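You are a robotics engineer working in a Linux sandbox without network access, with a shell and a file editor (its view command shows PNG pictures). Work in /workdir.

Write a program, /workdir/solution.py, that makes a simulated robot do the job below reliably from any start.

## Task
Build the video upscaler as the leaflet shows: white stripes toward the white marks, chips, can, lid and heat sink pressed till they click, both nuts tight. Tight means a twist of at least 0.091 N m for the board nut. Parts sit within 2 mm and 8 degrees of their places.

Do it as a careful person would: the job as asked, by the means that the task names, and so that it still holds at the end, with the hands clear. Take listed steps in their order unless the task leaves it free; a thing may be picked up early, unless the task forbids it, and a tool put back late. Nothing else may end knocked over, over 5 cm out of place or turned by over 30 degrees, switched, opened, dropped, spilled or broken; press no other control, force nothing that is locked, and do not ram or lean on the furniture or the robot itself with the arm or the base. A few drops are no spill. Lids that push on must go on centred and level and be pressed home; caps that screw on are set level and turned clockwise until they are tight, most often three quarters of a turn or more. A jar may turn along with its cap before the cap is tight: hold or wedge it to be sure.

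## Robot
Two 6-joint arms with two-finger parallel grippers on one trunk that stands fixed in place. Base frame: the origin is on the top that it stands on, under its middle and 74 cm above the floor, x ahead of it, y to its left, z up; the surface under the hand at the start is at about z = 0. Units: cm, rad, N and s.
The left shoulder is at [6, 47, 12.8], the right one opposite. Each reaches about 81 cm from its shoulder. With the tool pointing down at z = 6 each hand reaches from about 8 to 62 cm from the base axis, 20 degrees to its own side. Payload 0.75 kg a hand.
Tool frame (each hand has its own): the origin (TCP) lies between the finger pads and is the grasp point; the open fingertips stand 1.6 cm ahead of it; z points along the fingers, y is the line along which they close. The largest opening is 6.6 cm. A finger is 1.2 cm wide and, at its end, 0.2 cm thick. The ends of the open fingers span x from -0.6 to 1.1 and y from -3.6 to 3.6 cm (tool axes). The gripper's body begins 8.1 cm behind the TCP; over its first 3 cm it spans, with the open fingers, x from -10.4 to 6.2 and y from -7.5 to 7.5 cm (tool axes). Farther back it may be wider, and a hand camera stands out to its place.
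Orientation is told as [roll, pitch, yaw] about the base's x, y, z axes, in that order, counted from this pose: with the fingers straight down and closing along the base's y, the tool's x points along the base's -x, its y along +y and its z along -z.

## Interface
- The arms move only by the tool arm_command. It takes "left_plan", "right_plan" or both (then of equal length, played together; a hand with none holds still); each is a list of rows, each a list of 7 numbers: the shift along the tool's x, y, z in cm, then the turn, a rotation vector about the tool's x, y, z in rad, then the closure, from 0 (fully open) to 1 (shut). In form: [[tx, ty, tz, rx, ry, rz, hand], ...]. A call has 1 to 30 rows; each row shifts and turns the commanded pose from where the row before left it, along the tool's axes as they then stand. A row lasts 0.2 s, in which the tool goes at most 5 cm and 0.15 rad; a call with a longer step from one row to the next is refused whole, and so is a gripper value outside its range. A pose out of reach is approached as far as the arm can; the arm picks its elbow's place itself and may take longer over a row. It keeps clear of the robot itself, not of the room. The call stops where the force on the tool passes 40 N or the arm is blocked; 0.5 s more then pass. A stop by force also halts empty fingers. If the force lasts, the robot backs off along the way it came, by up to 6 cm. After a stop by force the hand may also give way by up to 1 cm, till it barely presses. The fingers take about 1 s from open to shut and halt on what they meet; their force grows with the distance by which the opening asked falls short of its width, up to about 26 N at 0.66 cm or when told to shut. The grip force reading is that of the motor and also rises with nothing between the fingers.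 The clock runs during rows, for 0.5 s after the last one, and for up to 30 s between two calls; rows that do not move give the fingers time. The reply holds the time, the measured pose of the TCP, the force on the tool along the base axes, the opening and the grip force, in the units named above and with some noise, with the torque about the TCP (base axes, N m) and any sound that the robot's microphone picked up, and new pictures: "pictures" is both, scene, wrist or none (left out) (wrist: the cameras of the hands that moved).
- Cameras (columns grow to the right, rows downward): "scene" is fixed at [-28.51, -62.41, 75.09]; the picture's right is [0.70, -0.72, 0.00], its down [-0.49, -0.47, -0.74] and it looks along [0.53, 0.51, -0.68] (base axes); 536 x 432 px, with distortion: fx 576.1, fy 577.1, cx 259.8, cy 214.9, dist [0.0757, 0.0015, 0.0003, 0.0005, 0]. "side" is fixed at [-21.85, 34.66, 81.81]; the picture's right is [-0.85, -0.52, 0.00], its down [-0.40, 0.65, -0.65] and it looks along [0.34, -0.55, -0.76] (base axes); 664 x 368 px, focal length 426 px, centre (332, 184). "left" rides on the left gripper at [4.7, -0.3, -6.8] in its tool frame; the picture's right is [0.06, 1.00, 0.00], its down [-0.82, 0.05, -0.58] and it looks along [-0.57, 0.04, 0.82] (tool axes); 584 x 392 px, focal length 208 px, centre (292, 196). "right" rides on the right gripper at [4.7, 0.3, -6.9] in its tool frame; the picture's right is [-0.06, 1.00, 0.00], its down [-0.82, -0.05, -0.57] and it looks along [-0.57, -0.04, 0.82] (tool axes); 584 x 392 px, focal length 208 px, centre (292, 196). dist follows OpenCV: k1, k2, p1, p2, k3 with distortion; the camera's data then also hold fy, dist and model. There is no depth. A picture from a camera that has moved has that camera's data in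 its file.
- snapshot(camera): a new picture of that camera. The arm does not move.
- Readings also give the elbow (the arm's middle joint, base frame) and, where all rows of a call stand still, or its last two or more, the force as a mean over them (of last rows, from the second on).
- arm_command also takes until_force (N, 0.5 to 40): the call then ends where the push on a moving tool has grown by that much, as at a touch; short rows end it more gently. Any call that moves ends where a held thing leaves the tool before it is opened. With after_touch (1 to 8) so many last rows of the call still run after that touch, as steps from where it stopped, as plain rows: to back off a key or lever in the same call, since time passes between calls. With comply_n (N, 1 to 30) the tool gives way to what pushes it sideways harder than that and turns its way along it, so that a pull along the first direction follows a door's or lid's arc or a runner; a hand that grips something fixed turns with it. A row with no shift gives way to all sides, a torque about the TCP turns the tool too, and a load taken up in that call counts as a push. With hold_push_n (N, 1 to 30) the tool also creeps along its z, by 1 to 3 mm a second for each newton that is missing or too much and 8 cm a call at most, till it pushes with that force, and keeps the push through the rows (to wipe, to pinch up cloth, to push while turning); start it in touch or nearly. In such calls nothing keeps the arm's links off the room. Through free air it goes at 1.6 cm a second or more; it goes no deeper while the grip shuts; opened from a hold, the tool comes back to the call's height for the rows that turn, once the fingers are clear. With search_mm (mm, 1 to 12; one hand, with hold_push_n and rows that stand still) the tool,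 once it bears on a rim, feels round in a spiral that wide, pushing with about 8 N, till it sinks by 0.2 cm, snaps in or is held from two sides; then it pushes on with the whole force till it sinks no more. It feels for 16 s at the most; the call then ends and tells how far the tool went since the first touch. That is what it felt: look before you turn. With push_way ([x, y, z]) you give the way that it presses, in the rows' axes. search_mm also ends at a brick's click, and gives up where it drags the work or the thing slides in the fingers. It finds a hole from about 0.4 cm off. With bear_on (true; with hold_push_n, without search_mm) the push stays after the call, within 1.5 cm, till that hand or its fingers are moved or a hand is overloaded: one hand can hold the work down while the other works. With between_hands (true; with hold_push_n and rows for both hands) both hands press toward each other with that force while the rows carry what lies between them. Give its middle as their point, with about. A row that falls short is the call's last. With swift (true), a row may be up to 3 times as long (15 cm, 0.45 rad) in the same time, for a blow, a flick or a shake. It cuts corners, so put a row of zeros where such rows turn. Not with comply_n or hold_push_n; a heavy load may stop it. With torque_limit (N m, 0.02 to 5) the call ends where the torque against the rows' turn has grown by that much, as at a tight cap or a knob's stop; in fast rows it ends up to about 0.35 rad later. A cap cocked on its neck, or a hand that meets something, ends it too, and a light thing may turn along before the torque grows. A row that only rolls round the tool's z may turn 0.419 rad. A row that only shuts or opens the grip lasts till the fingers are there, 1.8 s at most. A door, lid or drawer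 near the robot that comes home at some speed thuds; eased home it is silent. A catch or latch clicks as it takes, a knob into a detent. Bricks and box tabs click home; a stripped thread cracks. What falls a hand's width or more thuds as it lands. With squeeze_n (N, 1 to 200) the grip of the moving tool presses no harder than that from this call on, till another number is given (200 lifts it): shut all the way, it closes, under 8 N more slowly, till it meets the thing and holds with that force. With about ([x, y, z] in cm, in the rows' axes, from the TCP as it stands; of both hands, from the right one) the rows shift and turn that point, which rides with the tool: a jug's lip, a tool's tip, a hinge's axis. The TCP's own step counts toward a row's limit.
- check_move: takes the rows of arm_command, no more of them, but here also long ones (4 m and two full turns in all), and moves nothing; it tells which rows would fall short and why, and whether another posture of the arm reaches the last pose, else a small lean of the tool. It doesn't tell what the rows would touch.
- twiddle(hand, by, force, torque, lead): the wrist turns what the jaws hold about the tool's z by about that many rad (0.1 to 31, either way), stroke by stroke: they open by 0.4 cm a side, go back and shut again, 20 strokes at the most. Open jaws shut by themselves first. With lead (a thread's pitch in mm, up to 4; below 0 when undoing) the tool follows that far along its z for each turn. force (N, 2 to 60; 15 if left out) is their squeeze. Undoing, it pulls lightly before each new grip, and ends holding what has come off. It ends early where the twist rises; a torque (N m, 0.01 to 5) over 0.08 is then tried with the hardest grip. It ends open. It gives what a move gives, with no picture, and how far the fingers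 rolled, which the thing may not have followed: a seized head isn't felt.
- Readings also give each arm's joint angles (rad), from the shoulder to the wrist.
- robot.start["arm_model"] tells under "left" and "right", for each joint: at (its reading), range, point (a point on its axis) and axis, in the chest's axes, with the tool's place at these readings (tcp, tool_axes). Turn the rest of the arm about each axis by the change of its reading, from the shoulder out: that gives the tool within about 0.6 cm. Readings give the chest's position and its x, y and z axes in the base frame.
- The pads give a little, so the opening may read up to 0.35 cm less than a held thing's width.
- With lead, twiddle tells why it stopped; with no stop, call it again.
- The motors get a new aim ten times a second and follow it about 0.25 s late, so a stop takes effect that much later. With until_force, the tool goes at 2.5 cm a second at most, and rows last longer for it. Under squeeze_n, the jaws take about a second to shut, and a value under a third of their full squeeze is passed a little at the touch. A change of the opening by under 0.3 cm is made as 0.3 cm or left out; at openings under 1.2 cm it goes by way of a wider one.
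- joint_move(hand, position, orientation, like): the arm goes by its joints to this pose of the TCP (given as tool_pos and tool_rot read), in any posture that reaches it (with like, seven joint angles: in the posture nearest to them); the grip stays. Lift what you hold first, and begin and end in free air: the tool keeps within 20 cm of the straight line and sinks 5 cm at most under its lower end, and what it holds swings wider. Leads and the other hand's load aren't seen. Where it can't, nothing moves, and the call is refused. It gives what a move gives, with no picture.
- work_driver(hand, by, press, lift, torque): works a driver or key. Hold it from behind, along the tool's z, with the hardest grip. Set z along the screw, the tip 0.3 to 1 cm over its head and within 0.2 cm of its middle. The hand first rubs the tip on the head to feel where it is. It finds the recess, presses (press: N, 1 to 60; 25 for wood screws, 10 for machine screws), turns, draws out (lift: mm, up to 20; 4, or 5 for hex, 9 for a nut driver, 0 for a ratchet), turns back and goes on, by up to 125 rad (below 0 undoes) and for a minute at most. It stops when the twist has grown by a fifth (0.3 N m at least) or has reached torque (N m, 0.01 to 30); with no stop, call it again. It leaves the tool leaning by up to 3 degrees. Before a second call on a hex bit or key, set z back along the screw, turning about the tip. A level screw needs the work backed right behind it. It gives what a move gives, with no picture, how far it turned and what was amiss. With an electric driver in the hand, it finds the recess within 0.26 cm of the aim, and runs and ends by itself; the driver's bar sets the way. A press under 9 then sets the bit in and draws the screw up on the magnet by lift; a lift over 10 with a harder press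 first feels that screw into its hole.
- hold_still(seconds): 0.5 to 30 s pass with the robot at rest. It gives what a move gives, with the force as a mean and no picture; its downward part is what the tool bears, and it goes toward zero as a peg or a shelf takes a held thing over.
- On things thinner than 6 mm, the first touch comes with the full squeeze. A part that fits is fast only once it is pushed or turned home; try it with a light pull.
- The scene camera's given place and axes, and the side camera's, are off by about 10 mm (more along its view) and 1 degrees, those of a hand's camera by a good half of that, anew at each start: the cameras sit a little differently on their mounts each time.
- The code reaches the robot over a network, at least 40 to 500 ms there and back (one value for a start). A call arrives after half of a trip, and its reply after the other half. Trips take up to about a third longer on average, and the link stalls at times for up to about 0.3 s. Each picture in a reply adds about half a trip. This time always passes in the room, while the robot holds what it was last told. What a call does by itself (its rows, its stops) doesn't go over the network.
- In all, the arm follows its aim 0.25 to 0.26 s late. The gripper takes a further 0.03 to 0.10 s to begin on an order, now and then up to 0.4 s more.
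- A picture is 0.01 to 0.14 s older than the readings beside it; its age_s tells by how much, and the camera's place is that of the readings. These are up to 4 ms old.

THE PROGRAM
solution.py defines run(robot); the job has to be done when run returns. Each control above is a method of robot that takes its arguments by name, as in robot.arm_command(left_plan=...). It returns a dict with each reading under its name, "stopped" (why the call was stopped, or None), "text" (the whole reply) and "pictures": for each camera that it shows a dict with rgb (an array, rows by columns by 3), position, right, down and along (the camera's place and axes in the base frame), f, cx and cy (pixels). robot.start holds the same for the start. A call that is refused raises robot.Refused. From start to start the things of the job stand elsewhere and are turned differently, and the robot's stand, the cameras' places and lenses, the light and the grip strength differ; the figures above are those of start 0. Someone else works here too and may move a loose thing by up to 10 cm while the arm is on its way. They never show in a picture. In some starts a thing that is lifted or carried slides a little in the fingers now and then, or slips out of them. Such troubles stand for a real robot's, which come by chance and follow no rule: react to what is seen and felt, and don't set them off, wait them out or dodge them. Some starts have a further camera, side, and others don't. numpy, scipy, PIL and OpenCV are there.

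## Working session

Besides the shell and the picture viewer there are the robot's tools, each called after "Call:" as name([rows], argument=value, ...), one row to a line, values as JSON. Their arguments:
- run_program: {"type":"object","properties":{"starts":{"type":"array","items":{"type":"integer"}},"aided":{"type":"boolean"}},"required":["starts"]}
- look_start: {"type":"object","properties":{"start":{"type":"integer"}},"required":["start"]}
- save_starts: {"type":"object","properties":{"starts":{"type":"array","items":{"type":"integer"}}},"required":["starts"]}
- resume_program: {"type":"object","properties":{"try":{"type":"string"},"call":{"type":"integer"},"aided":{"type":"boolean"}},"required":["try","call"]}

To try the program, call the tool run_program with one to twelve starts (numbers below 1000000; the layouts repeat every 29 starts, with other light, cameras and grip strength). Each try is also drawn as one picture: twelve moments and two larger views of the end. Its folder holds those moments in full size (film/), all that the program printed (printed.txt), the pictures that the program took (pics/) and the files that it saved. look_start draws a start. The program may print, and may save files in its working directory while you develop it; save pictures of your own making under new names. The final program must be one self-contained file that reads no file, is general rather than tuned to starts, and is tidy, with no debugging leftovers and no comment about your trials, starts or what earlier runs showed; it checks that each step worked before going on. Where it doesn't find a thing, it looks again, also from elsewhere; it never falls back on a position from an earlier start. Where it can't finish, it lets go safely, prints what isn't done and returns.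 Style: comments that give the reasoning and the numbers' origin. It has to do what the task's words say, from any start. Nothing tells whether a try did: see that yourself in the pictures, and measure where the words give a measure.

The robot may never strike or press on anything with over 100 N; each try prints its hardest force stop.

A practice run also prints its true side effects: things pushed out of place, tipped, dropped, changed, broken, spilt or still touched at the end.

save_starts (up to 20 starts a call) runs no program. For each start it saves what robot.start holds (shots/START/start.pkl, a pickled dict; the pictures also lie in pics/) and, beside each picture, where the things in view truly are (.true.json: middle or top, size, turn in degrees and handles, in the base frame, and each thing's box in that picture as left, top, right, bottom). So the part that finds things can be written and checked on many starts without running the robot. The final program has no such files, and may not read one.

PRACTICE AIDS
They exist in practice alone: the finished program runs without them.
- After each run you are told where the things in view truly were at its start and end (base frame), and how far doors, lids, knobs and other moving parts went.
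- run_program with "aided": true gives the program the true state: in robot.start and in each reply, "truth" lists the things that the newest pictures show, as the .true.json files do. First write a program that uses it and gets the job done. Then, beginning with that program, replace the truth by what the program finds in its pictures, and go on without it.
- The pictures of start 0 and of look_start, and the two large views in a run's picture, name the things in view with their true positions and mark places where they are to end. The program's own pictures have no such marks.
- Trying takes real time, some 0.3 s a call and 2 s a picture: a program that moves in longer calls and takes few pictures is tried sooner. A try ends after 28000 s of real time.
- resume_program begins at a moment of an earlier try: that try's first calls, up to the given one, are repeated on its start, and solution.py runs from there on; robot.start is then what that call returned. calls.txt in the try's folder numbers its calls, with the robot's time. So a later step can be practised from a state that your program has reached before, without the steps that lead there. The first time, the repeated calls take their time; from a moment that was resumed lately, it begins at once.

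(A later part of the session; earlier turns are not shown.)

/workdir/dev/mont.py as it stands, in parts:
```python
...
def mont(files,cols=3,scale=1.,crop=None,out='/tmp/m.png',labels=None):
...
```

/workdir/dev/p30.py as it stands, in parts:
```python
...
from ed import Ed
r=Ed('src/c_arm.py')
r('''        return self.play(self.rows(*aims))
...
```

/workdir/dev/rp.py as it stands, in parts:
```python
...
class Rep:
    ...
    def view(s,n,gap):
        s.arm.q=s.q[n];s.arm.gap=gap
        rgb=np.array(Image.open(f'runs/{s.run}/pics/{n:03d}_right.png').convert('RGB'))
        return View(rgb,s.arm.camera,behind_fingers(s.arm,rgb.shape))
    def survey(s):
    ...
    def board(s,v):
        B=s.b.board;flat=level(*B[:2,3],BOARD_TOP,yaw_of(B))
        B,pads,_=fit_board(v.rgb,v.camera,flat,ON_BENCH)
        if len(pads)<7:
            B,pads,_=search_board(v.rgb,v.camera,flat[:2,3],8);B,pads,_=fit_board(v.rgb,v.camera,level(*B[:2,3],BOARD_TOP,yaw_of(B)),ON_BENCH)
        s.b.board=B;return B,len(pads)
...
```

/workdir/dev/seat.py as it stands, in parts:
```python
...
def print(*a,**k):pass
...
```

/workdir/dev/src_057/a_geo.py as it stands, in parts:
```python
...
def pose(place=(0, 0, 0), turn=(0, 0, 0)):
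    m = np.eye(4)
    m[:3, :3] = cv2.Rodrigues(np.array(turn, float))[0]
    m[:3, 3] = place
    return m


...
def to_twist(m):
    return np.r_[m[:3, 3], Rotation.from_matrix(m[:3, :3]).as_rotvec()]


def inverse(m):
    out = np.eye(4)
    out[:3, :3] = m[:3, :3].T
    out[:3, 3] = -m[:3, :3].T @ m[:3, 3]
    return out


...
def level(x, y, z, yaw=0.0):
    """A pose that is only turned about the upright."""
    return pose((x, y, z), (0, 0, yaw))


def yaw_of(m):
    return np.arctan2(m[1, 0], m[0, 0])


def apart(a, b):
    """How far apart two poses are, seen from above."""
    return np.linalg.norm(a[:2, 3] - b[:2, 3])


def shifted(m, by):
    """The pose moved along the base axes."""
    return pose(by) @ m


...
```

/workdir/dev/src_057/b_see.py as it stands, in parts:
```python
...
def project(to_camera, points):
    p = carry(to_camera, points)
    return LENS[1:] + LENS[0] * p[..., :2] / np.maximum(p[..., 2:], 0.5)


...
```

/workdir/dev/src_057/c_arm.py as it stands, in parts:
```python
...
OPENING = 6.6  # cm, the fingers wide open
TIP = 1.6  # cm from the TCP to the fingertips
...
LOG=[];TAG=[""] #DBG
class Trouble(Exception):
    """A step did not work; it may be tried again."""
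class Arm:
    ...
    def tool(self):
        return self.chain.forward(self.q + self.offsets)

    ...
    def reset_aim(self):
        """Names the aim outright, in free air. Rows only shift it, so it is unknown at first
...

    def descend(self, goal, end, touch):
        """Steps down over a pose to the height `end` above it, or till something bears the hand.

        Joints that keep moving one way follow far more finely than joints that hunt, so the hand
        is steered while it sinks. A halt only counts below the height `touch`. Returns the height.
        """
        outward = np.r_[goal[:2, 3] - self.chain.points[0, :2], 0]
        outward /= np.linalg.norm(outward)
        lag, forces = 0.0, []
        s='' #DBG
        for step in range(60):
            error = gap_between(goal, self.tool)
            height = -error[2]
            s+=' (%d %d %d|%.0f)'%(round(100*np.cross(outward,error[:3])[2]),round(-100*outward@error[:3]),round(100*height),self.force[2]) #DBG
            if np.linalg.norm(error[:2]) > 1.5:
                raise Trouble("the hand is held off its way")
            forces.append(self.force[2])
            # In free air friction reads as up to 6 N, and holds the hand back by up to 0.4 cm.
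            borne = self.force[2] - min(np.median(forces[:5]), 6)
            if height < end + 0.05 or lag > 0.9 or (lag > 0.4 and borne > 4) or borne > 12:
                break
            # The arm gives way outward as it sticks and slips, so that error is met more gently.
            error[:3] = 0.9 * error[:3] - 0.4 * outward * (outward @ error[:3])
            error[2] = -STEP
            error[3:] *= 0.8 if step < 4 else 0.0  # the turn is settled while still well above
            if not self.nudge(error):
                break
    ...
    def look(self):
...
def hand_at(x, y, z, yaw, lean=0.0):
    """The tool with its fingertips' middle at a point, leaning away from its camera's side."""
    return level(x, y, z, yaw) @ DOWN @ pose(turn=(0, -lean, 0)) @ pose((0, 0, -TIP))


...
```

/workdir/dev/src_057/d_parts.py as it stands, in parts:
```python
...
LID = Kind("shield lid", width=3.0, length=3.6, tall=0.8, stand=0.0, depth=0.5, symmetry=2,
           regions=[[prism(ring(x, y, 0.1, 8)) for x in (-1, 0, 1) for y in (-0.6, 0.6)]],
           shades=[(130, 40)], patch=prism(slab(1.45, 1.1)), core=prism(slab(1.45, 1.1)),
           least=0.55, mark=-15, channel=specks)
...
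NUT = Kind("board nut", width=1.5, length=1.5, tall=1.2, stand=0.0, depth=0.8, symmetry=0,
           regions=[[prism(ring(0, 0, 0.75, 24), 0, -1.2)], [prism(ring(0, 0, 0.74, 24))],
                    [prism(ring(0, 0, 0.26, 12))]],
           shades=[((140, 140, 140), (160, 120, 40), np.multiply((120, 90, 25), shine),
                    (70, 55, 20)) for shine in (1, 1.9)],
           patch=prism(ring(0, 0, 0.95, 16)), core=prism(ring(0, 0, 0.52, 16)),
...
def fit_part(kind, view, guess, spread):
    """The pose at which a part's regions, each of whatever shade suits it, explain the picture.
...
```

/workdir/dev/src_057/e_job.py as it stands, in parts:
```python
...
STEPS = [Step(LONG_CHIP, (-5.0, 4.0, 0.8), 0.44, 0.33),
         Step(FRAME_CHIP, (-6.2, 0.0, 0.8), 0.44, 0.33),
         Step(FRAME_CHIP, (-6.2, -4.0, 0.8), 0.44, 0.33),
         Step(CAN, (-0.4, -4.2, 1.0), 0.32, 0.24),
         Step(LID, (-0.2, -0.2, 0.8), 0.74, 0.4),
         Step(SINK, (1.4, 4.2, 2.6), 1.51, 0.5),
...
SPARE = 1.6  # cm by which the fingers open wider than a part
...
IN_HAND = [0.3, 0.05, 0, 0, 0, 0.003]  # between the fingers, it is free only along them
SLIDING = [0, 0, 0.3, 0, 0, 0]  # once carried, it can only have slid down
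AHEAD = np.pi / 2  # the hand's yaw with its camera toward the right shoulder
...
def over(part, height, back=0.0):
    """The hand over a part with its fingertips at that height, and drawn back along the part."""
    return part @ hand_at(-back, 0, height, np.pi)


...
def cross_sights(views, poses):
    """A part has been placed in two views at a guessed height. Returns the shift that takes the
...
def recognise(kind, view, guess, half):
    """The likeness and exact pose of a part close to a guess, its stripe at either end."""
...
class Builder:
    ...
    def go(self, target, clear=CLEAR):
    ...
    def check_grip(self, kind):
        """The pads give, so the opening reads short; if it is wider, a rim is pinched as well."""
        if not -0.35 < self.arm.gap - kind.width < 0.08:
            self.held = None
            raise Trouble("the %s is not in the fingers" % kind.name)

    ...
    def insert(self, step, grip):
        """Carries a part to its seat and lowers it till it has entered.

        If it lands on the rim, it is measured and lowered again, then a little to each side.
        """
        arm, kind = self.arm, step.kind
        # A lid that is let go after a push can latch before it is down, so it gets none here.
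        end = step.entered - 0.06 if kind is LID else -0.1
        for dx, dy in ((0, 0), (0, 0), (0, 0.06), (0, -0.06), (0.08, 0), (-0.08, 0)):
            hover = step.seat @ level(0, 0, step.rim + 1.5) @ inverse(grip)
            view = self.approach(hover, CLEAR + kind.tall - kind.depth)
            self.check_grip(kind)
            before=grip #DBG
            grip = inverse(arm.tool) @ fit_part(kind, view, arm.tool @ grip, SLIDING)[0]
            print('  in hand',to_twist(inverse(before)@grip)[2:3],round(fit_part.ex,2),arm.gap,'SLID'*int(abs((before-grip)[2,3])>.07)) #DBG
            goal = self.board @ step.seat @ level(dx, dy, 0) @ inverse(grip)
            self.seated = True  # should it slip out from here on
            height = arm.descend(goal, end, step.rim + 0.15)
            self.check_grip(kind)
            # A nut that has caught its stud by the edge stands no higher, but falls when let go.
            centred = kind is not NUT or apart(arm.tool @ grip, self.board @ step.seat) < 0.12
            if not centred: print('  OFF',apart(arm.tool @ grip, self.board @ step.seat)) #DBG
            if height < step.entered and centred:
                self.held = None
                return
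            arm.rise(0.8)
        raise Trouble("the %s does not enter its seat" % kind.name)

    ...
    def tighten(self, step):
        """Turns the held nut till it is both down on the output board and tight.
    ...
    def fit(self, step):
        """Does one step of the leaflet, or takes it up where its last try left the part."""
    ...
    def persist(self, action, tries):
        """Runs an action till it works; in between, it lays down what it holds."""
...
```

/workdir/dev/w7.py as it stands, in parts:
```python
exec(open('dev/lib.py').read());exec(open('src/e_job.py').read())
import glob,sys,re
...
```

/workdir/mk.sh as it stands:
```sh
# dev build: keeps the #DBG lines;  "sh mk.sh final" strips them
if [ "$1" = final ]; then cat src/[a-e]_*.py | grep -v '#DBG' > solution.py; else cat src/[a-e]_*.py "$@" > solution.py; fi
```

```bash
cd /workdir; cat > dev/c323.py <<'E'
exec(open('dev/rp.py').read().split("if __name__")[0])
r=Rep('057_start323',323);r.survey()
arm=r.arm;step=STEPS[7];kind=NUT
B,k=r.board(r.view(604,6.6));print(k,to_twist(B))
r.view(644,3.1);tip=arm.tool@pose((0,0,TIP));part=level(*tip[:2,3],1.6,-AHEAD)
views=[];poses=[]
for n in (642,644):
    views.append(r.view(n,kind.width+SPARE));l,part=recognise(kind,views[-1],part,1.8);poses.append(part);print(n,l,to_twist(part))
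shift=cross_sights(views,poses);print('shift',shift)
l,part=recognise(kind,views[-1],shifted(part,shift/2),.3)
v=r.view(663,1.38)
middle=inverse(part)@arm.tool@inverse(over(np.eye(4),0))
now,_=fit_part(kind,v,part@level(0,middle[1,3],0,yaw_of(middle)),IN_HAND)
grip=inverse(arm.tool)@now
print('closing',to_twist(inverse(part)@now),'held',to_twist(inverse(part)@over(part,-kind.depth)@grip),fit_part.ex)
ims=[]
import cv2
for a,n in ((666,668),(686,688),(703,705),(745,747)):
    v=r.view(a,1.38);B,k=r.board(v);print(a,k,to_twist(B))
    v=r.view(n,1.38)
    P=fit_part(kind,v,arm.tool@grip,SLIDING)[0];print(n,'slid',to_twist(inverse(arm.tool@grip)@P)[2],fit_part.ex)
    print('   free',to_twist(inverse(arm.tool@grip)@fit_part(kind,v,P,[.3,.3,.3,0,0,0])[0]),fit_part.ex)
    print('   x',to_twist(inverse(arm.tool@grip)@fit_part(kind,v,arm.tool@grip,[.3,0,0,0,0,0])[0]),fit_part.ex)
    grip=inverse(arm.tool)@P
    print('   hover',to_twist(inverse(B@step.seat)@P))
    im=cv2.resize(v.rgb,None,fx=5,fy=5,interpolation=cv2.INTER_CUBIC)
    for y in(4.4,-4.4):
      for z in (0.96,1.4,1.9):
        p=project(inverse(v.camera)@B,[(6.8,y,z)])[0];cv2.circle(im,tuple(int(c) for c in (p+.5)*5),3,(255,0,0),-1)
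    ims.append(im[120*5:230*5,240*5:340*5])
sys.path.insert(0,'dev');from mont import mont;mont(ims,4,.7)
E
python dev/c323.py
```

```text
fingers [-0.158 -0.071  0.072 -0.    -0.    -0.006]
survey 7 0.14957899767451888 0.6408450704225352 [-0.    -0.001  0.004  0.024 -0.006 -0.012] [ 0.202 -0.292  1.091 -0.01  -0.004 -0.005]
26 [15.625  0.306  1.398  0.     0.002 -1.673]
 recog 0.93 -79 0.97 [ 20.398 -26.731   1.6  ] -90.0
642 0.92645556 [ 20.398 -26.731   1.6     0.      0.     -1.571]
 recog 0.93 -34 0.96 [ 20.42  -26.732   1.6  ] -90.0
644 0.9315039 [ 20.42  -26.732   1.6     0.      0.     -1.571]
shift [ 0.     0.001 -0.003]
 recog 0.93 -34 0.96 [ 20.42  -26.731   1.599] -90.0
closing [ 0.023 -0.016  0.     0.     0.    -0.011] held [-0.111  0.069  0.088 -0.006 -0.003  0.   ] 0.92878747276616
666 33 [15.645  0.328  1.407 -0.002  0.002 -1.673]
668 slid -0.00198931922688228 0.9389817259133395
   free [0.01  0.004 0.012 0.    0.    0.   ] 0.9407354124086481
   x [0.002 0.    0.    0.    0.    0.   ] 0.9391402450334743
   hover [ 0.131 -0.34   1.945 -0.004 -0.003 -0.008]
686 35 [15.761  0.188  1.407  0.     0.002 -1.667]
688 slid -0.5135254780411644 0.4306101899716548
   free [-0.353  0.067 -1.135  0.     0.     0.   ] 0.4992873107084065
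   x [0.305 0.    0.    0.    0.    0.   ] 0.3841115683635379
   hover [ 0.244 -0.256  1.181 -0.001 -0.007 -0.008]
703 36 [15.769  0.213  1.429 -0.     0.002 -1.667]
705 slid -0.056000975694851185 0.4163435940149761
   free [-0.325  0.056 -0.588  0.     0.     0.   ] 0.46422568113866103
   x [0.027 0.    0.    0.    0.    0.   ] 0.41575759109779953
   hover [ 0.059 -0.41   1.985 -0.001 -0.001 -0.005]
745 37 [15.665  0.02   1.409  0.001  0.002 -1.685]
747 slid 0.03546069185381917 0.3384875763511732
   free [0.001 0.003 0.019 0.    0.    0.   ] 0.3428977721997607
   x [-0.011  0.    -0.     0.     0.     0.   ] 0.341152162422388
   hover [-0.211  0.022  2.177 -0.004 -0.003 -0.001]
```

View /tmp/m.png

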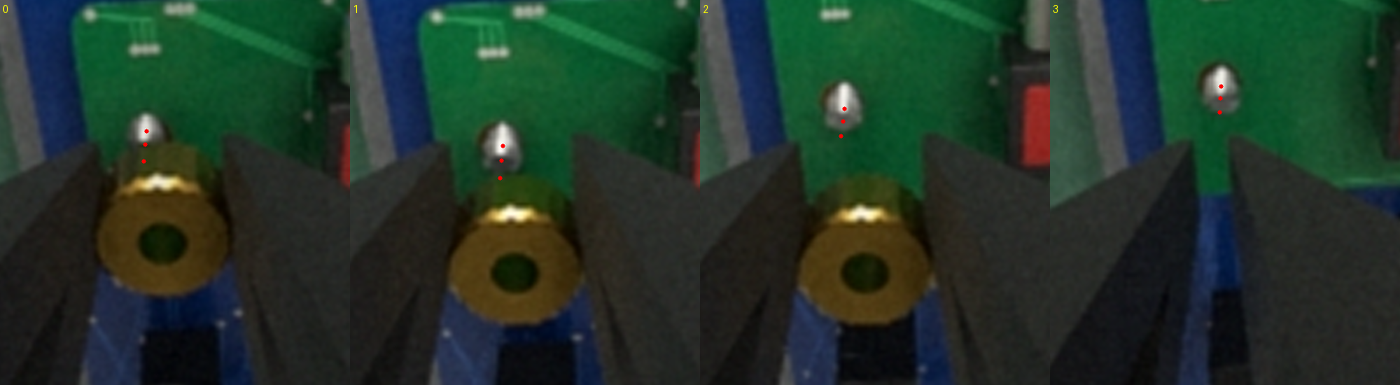

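```bash
cd /workdir; python - <<'E'
def sub(f,a,b):
    s=open(f).read();assert s.count(a)==1,(f,a,s.count(a));open(f,'w').write(s.replace(a,b))
sub('src/c_arm.py','''    def descend(self, goal, end, touch):
        """Steps down over a pose to the height `end` above it, or till something bears the hand.

        Joints that keep moving one way follow far more finely than joints that hunt, so the hand
        is steered while it sinks. A halt only counts below the height `touch`. Returns the height.
        """''','''    def descend(self, goal, end, touch, play=np.inf):
        """Steps down over a pose to the height `end` above it, or till something bears the hand.

        Joints that keep moving one way follow far more finely than joints that hunt, so the hand
        is steered while it sinks. A halt only counts below the height `touch`; there it also stops
        once it is more than `play` off its way. Returns the height.
        """''')
sub('src/c_arm.py','''                raise Trouble("the hand is held off its way")
''','''                raise Trouble("the hand is held off its way")
            if height < touch and np.linalg.norm(error[:2]) > play:
                break
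''')
sub('src/e_job.py','''        end = step.entered - 0.06 if kind is LID else -0.1
''','''        end = step.entered - 0.06 if kind is LID else -0.1
        # A nut that has caught its stud by the edge stands no higher, but skids off under a push
        # or falls when let go. So it must land within half the radius of its bore.
        play = 0.13 if kind is NUT else np.inf
''')
sub('src/e_job.py','''            before=grip #DBG
            grip = inverse(arm.tool) @ fit_part(kind, view, arm.tool @ grip, SLIDING)[0]
''','''            before = grip
            grip = inverse(arm.tool) @ fit_part(kind, view, arm.tool @ grip, SLIDING)[0]
''')
sub('src/e_job.py','''            goal = self.board @ step.seat @ level(dx, dy, 0) @ inverse(grip)
            self.seated = True  # should it slip out from here on
            height = arm.descend(goal, end, step.rim + 0.15)
            self.check_grip(kind)
            # A nut that has caught its stud by the edge stands no higher, but falls when let go.
            centred = kind is not NUT or apart(arm.tool @ grip, self.board @ step.seat) < 0.12
            if not centred: print('  OFF',apart(arm.tool @ grip, self.board @ step.seat)) #DBG
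            if height < step.entered and centred:
''','''            # A landing can shove it any way, and one picture does not tell which.
            if self.seated and abs(grip[2, 3] - before[2, 3]) > 0.1:
                raise Trouble("the %s has shifted in the fingers" % kind.name)
            goal = self.board @ step.seat @ level(dx, dy, 0) @ inverse(grip)
            self.seated = True  # should it slip out from here on
            height = arm.descend(goal, end, step.rim + 0.15, play)
            self.check_grip(kind)
            if apart(arm.tool @ grip, self.board @ step.seat)>play: print('  OFF',apart(arm.tool @ grip, self.board @ step.seat)) #DBG
            if height < step.entered and apart(arm.tool @ grip, self.board @ step.seat) < play:
''')
E
cat >> dev/c323.py <<'E'
r=Rep('057_start323',323);r.survey();arm=r.arm
B,k=r.board(r.view(604,6.6));B,k=r.board(r.view(666,1.38));r.view(663,1.38)
grip=inverse(arm.tool)@now
open('dev/state323.txt','w').write('STATE=%r\n'%dict(offsets=arm.offsets.tolist(),mount=arm.mount.tolist(),board=B.tolist(),grip=grip.tolist(),grasp=(part@inverse(grip)).tolist(),part=part.tolist()))
E
python dev/c323.py | tail -1
cat dev/state323.txt > dev/res323b.py; cat >> dev/res323b.py <<'E'
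def run(robot):
    import pickle
    np.set_printoptions(precision=3,suppress=True,linewidth=200)
    b=Builder(robot);arm=b.arm;S={k:np.array(v) for k,v in STATE.items()}
    arm.offsets,arm.mount,b.board=S['offsets'],S['mount'],S['board'];arm.closure=1.0
    def truth():
        arm.look();print('TRUTH',[(u['name'][:6],u['centre'],u['yaw'],u['tilt']) for u in arm.reply.get('truth',[]) if u['name'][:4] in('boar','upsc')])
    try:
        print('seen off',to_twist(inverse(b.board@STEPS[7].seat)@arm.tool@S['grip']))
        arm.play([[-0.4,0,-0.6,0,0,0,1.0],[0,0,-1.5,0,0,0,1.0],[0,0,-1.5,0,0,0,1.0]]);arm.reset_aim();truth()
        b.done=STEPS[:7];b.homes=[0.0];b.held=NUT;b.grasp=S['grasp'];b.taken=S['part'];b.seated=True
        TAG[0]='board nut';first=[True]
        def act():
            if first[0]:
                first[0]=False;b.insert(STEPS[7],S['grip']);b.tighten(STEPS[7])
            else: b.fit(STEPS[7])
        b.persist(act,8);b.done.append(STEPS[7]);truth()
        b.taken,b.seated=None,False;print('== board nut')
        b.persist(lambda:b.fit(STEPS[8]),8);b.done.append(STEPS[8])
        b.go(hand_at(15,-5,13,AHEAD));arm.grip(OPENING);truth()
    except Exception:
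        import traceback;print(traceback.format_exc())
    pickle.dump((LOG,b.board,None,arm.offsets,arm.mount),open('log.pkl','wb'))
    print('END',arm.reply['time_s'])
E
sh mk.sh dev/quiet.py dev/res323b.py
```

```text
survey 7 0.14957899767451888 0.6408450704225352 [-0.    -0.001  0.004  0.024 -0.006 -0.012] [ 0.202 -0.292  1.091 -0.01  -0.004 -0.005]
```

Call:
resume_program(try="057_start323", call=625, aided=true)

```text
start 323: the program ran to its end; ended at 1635 s after 437 calls; force stops 0; side effects: none; picture: runs/060_start323/film.png
truly, at the start (base frame, cm): upscaler board middle [15.8, 0.1, 1.7], turned -96.0 degrees; output board middle [11.4, -31.4, 1.1], turned -87.0 degrees; long scaler chip middle [19.9, -19.8, 1.2], turned -87.0 degrees; frame store chip middle [15.3, -19.0, 1.2], turned -87.0 degrees; frame store chip middle [10.7, -19.2, 1.2], turned -87.0 degrees; clock can middle [6.3, -19.2, 1.3], turned -87.0 degrees; shield lid middle [7.3, -25.2, 0.8], turned -87.0 degrees; heat sink middle [12.9, -24.9, 1.5], turned -87.0 degrees; board nut middle [20.4, -26.8, 1.0], turned -87.0 degrees; board nut middle [20.7, -32.0, 1.0], turned -87.0 degrees; leaflet middle [40.9, 0.2, 13.3], turned -93.0 degrees; chip tray middle [13.6, -25.1, 0.7], turned -87.0 degrees
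truly, at the end (base frame, cm): upscaler board middle [16.0, 0.3, 1.7], turned -96.0 degrees; output board middle [15.3, -6.5, 2.9], turned -97.0 degrees; long scaler chip middle [20.5, 4.8, 1.9], turned -96.0 degrees; frame store chip middle [12.7, 6.9, 1.9], turned -96.0 degrees; frame store chip middle [16.7, 6.4, 1.9], turned -96.0 degrees; clock can middle [11.9, 1.1, 2.0], turned -97.0 degrees; shield lid middle [15.8, 0.5, 1.8], turned -96.0 degrees; heat sink middle [20.0, -1.6, 2.9], turned -96.0 degrees; board nut middle [19.6, -7.0, 3.0], turned -118.0 degrees; board nut middle [10.9, -6.0, 3.0], turned -116.0 degrees; chip tray middle [13.6, -25.1, 0.7], turned -87.0 degrees; leaflet middle [40.9, 0.2, 13.3], turned -93.0 degrees
```

```bash
cd /workdir; cut -c1-330 runs/059*/dbg.txt | grep -v creep
```

```text
cut: 'runs/059*/dbg.txt': No such file or directory
```

```bash
cd /workdir; cp dev/final_057.py solution.py; cut -c1-330 runs/060*/dbg.txt | grep -v creep; ls runs | tail -4
```

```text
seen off [-0.492  0.103  0.406 -0.005  0.009  0.003]
  reset [-0.     0.05   0.05   0.002 -0.001  0.   ] None
TRUTH [('upscal', [16.0, 0.1, 1.7], -96.0, 0), ('board ', [19.5, -6.8, 5.3], -96.0, 1), ('board ', [20.7, -32.0, 1.0], -87.0, 0)]
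  board 33 [-0.057  0.073 -0.004 -0.002  0.001  0.004]
  in hand [-0.533] 0.46 1.38 SLID
Trouble: the board nut has shifted in the fingers
  TRUTH 930.3 [('upscal', [16.0, 0.1, 1.7], -96.0, 0), ('board ', [19.8, -6.8, 4.6], -96.0, 2), ('board ', [20.7, -32.0, 1.0], -87.0, 0)]
  down 19  (13 -5 240|2) (6 -3 217|2) (-4 3 202|2) (-4 4 198|2) (-4 12 185|2) (-6 -4 171|2) (-6 3 160|2) (-3 -1 148|2) (1 -3 133|1) (4 1 121|2) (3 -1 108|2) (4 3 95|2) (2 2 83|3) (0 2 75|3) (-3 1 63|2) (-2 -3 53|2) (-1 -2 36|2) (-2 2 22|2) (-3 2 12|2) (-2 -4 3|8) [ 2. -2.  1.]
  reset [ 0.01   0.02   0.04   0.    -0.     0.002] None
 cand board nut 1.18 [ 20.4 -26.4] -90 | 1.16 [ 20.6 -31.8] -90 | 1.13 [ 20.4 -26.4] -90 | 1.13 [ 20.6 -31.8] -90 | 1.10 [ 20.4 -26.4] -90
 recog 0.90 -90 0.94 [ 20.423 -26.335   1.6  ] -90.0
 recog 0.95 -27 0.90 [ 20.42  -26.333   1.6  ] -90.0
 recog 0.95 -27 0.90 [ 20.42  -26.334   1.603] -90.0
 roomy [1.6, 0.9] [np.int64(0), np.int64(0), np.int64(0)]
  down 14  (-7 16 177|2) (2 -8 160|2) (1 -2 149|3) (4 -3 137|2) (0 0 129|2) (1 -5 117|3) (0 -4 103|2) (0 1 93|3) (-1 6 76|2) (1 7 66|3) (1 -2 51|3) (1 0 39|2) (-1 5 27|3) (1 5 17|2) (1 0 -4|4) [-4. -3. -1.]
 pick z 1.60 closing [0.038 0.055 0.001] held [ 0.011  0.073  0.069  0.005 -0.003 -0.   ] 0.89 1.4
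  board 34 [-0.018  0.016  0.011 -0.003  0.     0.001]
  in hand [-0.004] 0.92 1.4 
  down 13  (1 -8 146|-0) (0 -9 145|0) (-3 -1 129|1) (-3 -1 127|0) (-3 2 125|2) (-4 6 123|2) (-3 10 121|1) (0 3 103|2) (-2 4 95|2) (0 3 82|1) (6 6 69|1) (4 3 52|9) (4 3 52|10) (4 3 52|14) [-10.   2.   2.]
   EXTRA 1216.0 None stopped in row 7 (right hand): the torque grew by the amount asked; the commanded pose is now the measured one
  strokes  6|-8 1|-8 5|-8 0|-8 1|-7 2|-6 1|-5 1|-3 -0|0 0|1 -0|2 0|5 0|4 0|2 0|2 -0|3
  nut 16 [19.237 -7.004  4.4  ] 0.05
  reset [ 0.081  0.16   0.13   0.008 -0.003 -0.   ] None
  board 40 [ 0.015 -0.105  0.007 -0.003 -0.    -0.008]
  down 14  (2 9 155|2) (2 7 141|2) (1 -1 135|2) (2 -1 124|1) (3 -5 107|3) (2 -4 90|2) (0 -2 83|3) (-1 0 64|2) (-2 -2 46|3) (0 -3 35|3) (-2 -1 13|2) (-2 3 10|2) (-1 2 2|7) (-1 2 2|10) (-1 2 2|14) [-3.  0. -3.]
  feel 0.02
  nut height 0.02 0.143
TRUTH [('upscal', [15.9, 0.1, 1.7], -96.0, 0), ('board ', [19.5, -7.1, 3.0], -119.0, 0), ('board ', [20.7, -32.0, 1.0], -87.0, 0)]
== board nut
 cand board nut 1.15 [ 20.6 -31.7] -90 | 1.14 [ 20.6 -31.8] -90
 recog 0.88 -85 0.91 [ 20.631 -31.727   1.6  ] -90.0
 recog 0.94 -34 0.94 [ 20.65  -31.727   1.6  ] -90.0
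 recog 0.94 -34 0.94 [ 20.65  -31.727   1.6  ] -90.0
 roomy [1.6, 0.9] [np.int64(0), np.int64(0), np.int64(0)]
  down 14  (0 -1 193|2) (2 -3 172|2) (0 -7 158|2) (10 -7 140|3) (0 2 131|3) (1 8 120|3) (2 7 111|4) (2 5 93|3) (0 6 84|3) (1 -3 69|3) (-1 0 64|3) (-1 3 49|2) (-2 -6 30|3) (-1 -6 19|2) (-2 1 5|2) [-2. -0. -1.]
 pick z 1.60 closing [-0.019  0.007 -0.001] held [-0.085  0.069  0.042 -0.002 -0.002  0.   ] 0.91 1.38
  board 34 [-0.011  0.012  0.002 -0.003 -0.    -0.   ]
  in hand [0.002] 0.94 1.38 
  down 13  (-2 -4 161|0) (-4 -11 134|1) (-3 -10 132|1) (-8 -7 131|1) (-1 1 117|2) (0 6 115|1) (2 11 109|1) (1 -5 88|1) (3 -3 81|2) (3 -3 77|2) (1 -3 66|2) (1 -5 52|8) (1 -4 52|10) (1 -4 52|14) [-12.   1.  -1.]
   EXTRA 1546.8 None stopped in row 8 (right hand): the torque grew by the amount asked; the commanded pose is now the measured one
  strokes  3|-4 3|-6 1|-2 2|-4 0|-5 0|-5 0|-2 -0|0 -0|5 -0|5 4|6 0|9 0|10 0|13 -0|12 -0|10
  nut 16 [10.37  -6.146  4.485] 0.11
  reset [-0.01   0.02   0.04   0.001 -0.001 -0.001] None
  board 33 [-0.126  0.085  0.011 -0.002  0.     0.002]
  down 13  (-13 -4 158|2) (-2 -2 129|2) (0 3 120|3) (11 1 107|2) (11 1 96|2) (1 2 81|1) (0 3 75|3) (2 -2 60|3) (1 -4 40|2) (1 -3 28|2) (1 -5 17|2) (1 -7 5|8) (1 -7 5|11) (1 -6 5|16) [4. 4. 3.]
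  feel 0.05
  nut height 0.05 0.117
TRUTH [('upscal', [16.0, 0.3, 1.7], -96.0, 0), ('board ', [19.6, -7.0, 3.0], -118.0, 0), ('board ', [10.9, -6.0, 3.0], -116.0, 0)]
END 1634.2
057_start328
057_start329
058_start323
060_start323
```

```bash
cd /workdir; sh mk.sh final; awk 'length>100' solution.py | head; grep -c DBG solution.py; python -c "import ast;ast.parse(open('solution.py').read())"; python -m pyflakes solution.py 2>&1 | head; wc -l solution.py; cp solution.py dev/final_061.py; rm -rf dev/src_061; cp -r src dev/src_061; diff dev/final_057.py solution.py; grep -n -i "truth\|trial\|earlier run\|start [0-9]\|open(\|pickle" solution.py
```

```text
0
python3.13: No module named pyflakes
1603 solution.py
490c490
<     def descend(self, goal, end, touch):
---
>     def descend(self, goal, end, touch, play=np.inf):
494c494,495
<         is steered while it sinks. A halt only counts below the height `touch`. Returns the height.
---
>         is steered while it sinks. A halt only counts below the height `touch`; there it also stops
>         once it is more than `play` off its way. Returns the height.
503a505,506
>             if height < touch and np.linalg.norm(error[:2]) > play:
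>                 break
1415a1419,1421
>         # A nut that has caught its stud by the edge stands no higher, but skids off under a push
>         # or falls when let go. So it must land within half the radius of its bore.
>         play = 0.13 if kind is NUT else np.inf
1419a1426
>             before = grip
1420a1428,1430
>             # A landing can shove it any way, and one picture does not tell which.
>             if self.seated and abs(grip[2, 3] - before[2, 3]) > 0.1:
>                 raise Trouble("the %s has shifted in the fingers" % kind.name)
1423c1433
<             height = arm.descend(goal, end, step.rim + 0.15)
---
>             height = arm.descend(goal, end, step.rim + 0.15, play)
1425,1427c1435
<             # A nut that has caught its stud by the edge stands no higher, but falls when let go.
<             centred = kind is not NUT or apart(arm.tool @ grip, self.board @ step.seat) < 0.12
<             if height < step.entered and centred:
---
>             if height < step.entered and apart(arm.tool @ grip, self.board @ step.seat) < play:
961:def in_the_open(part):
1195:                free = in_the_open(part) and apart(part, level(0, -7, 0)) > 7.5
1304:                 for weight, spot in changes if in_the_open(spot)]
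```

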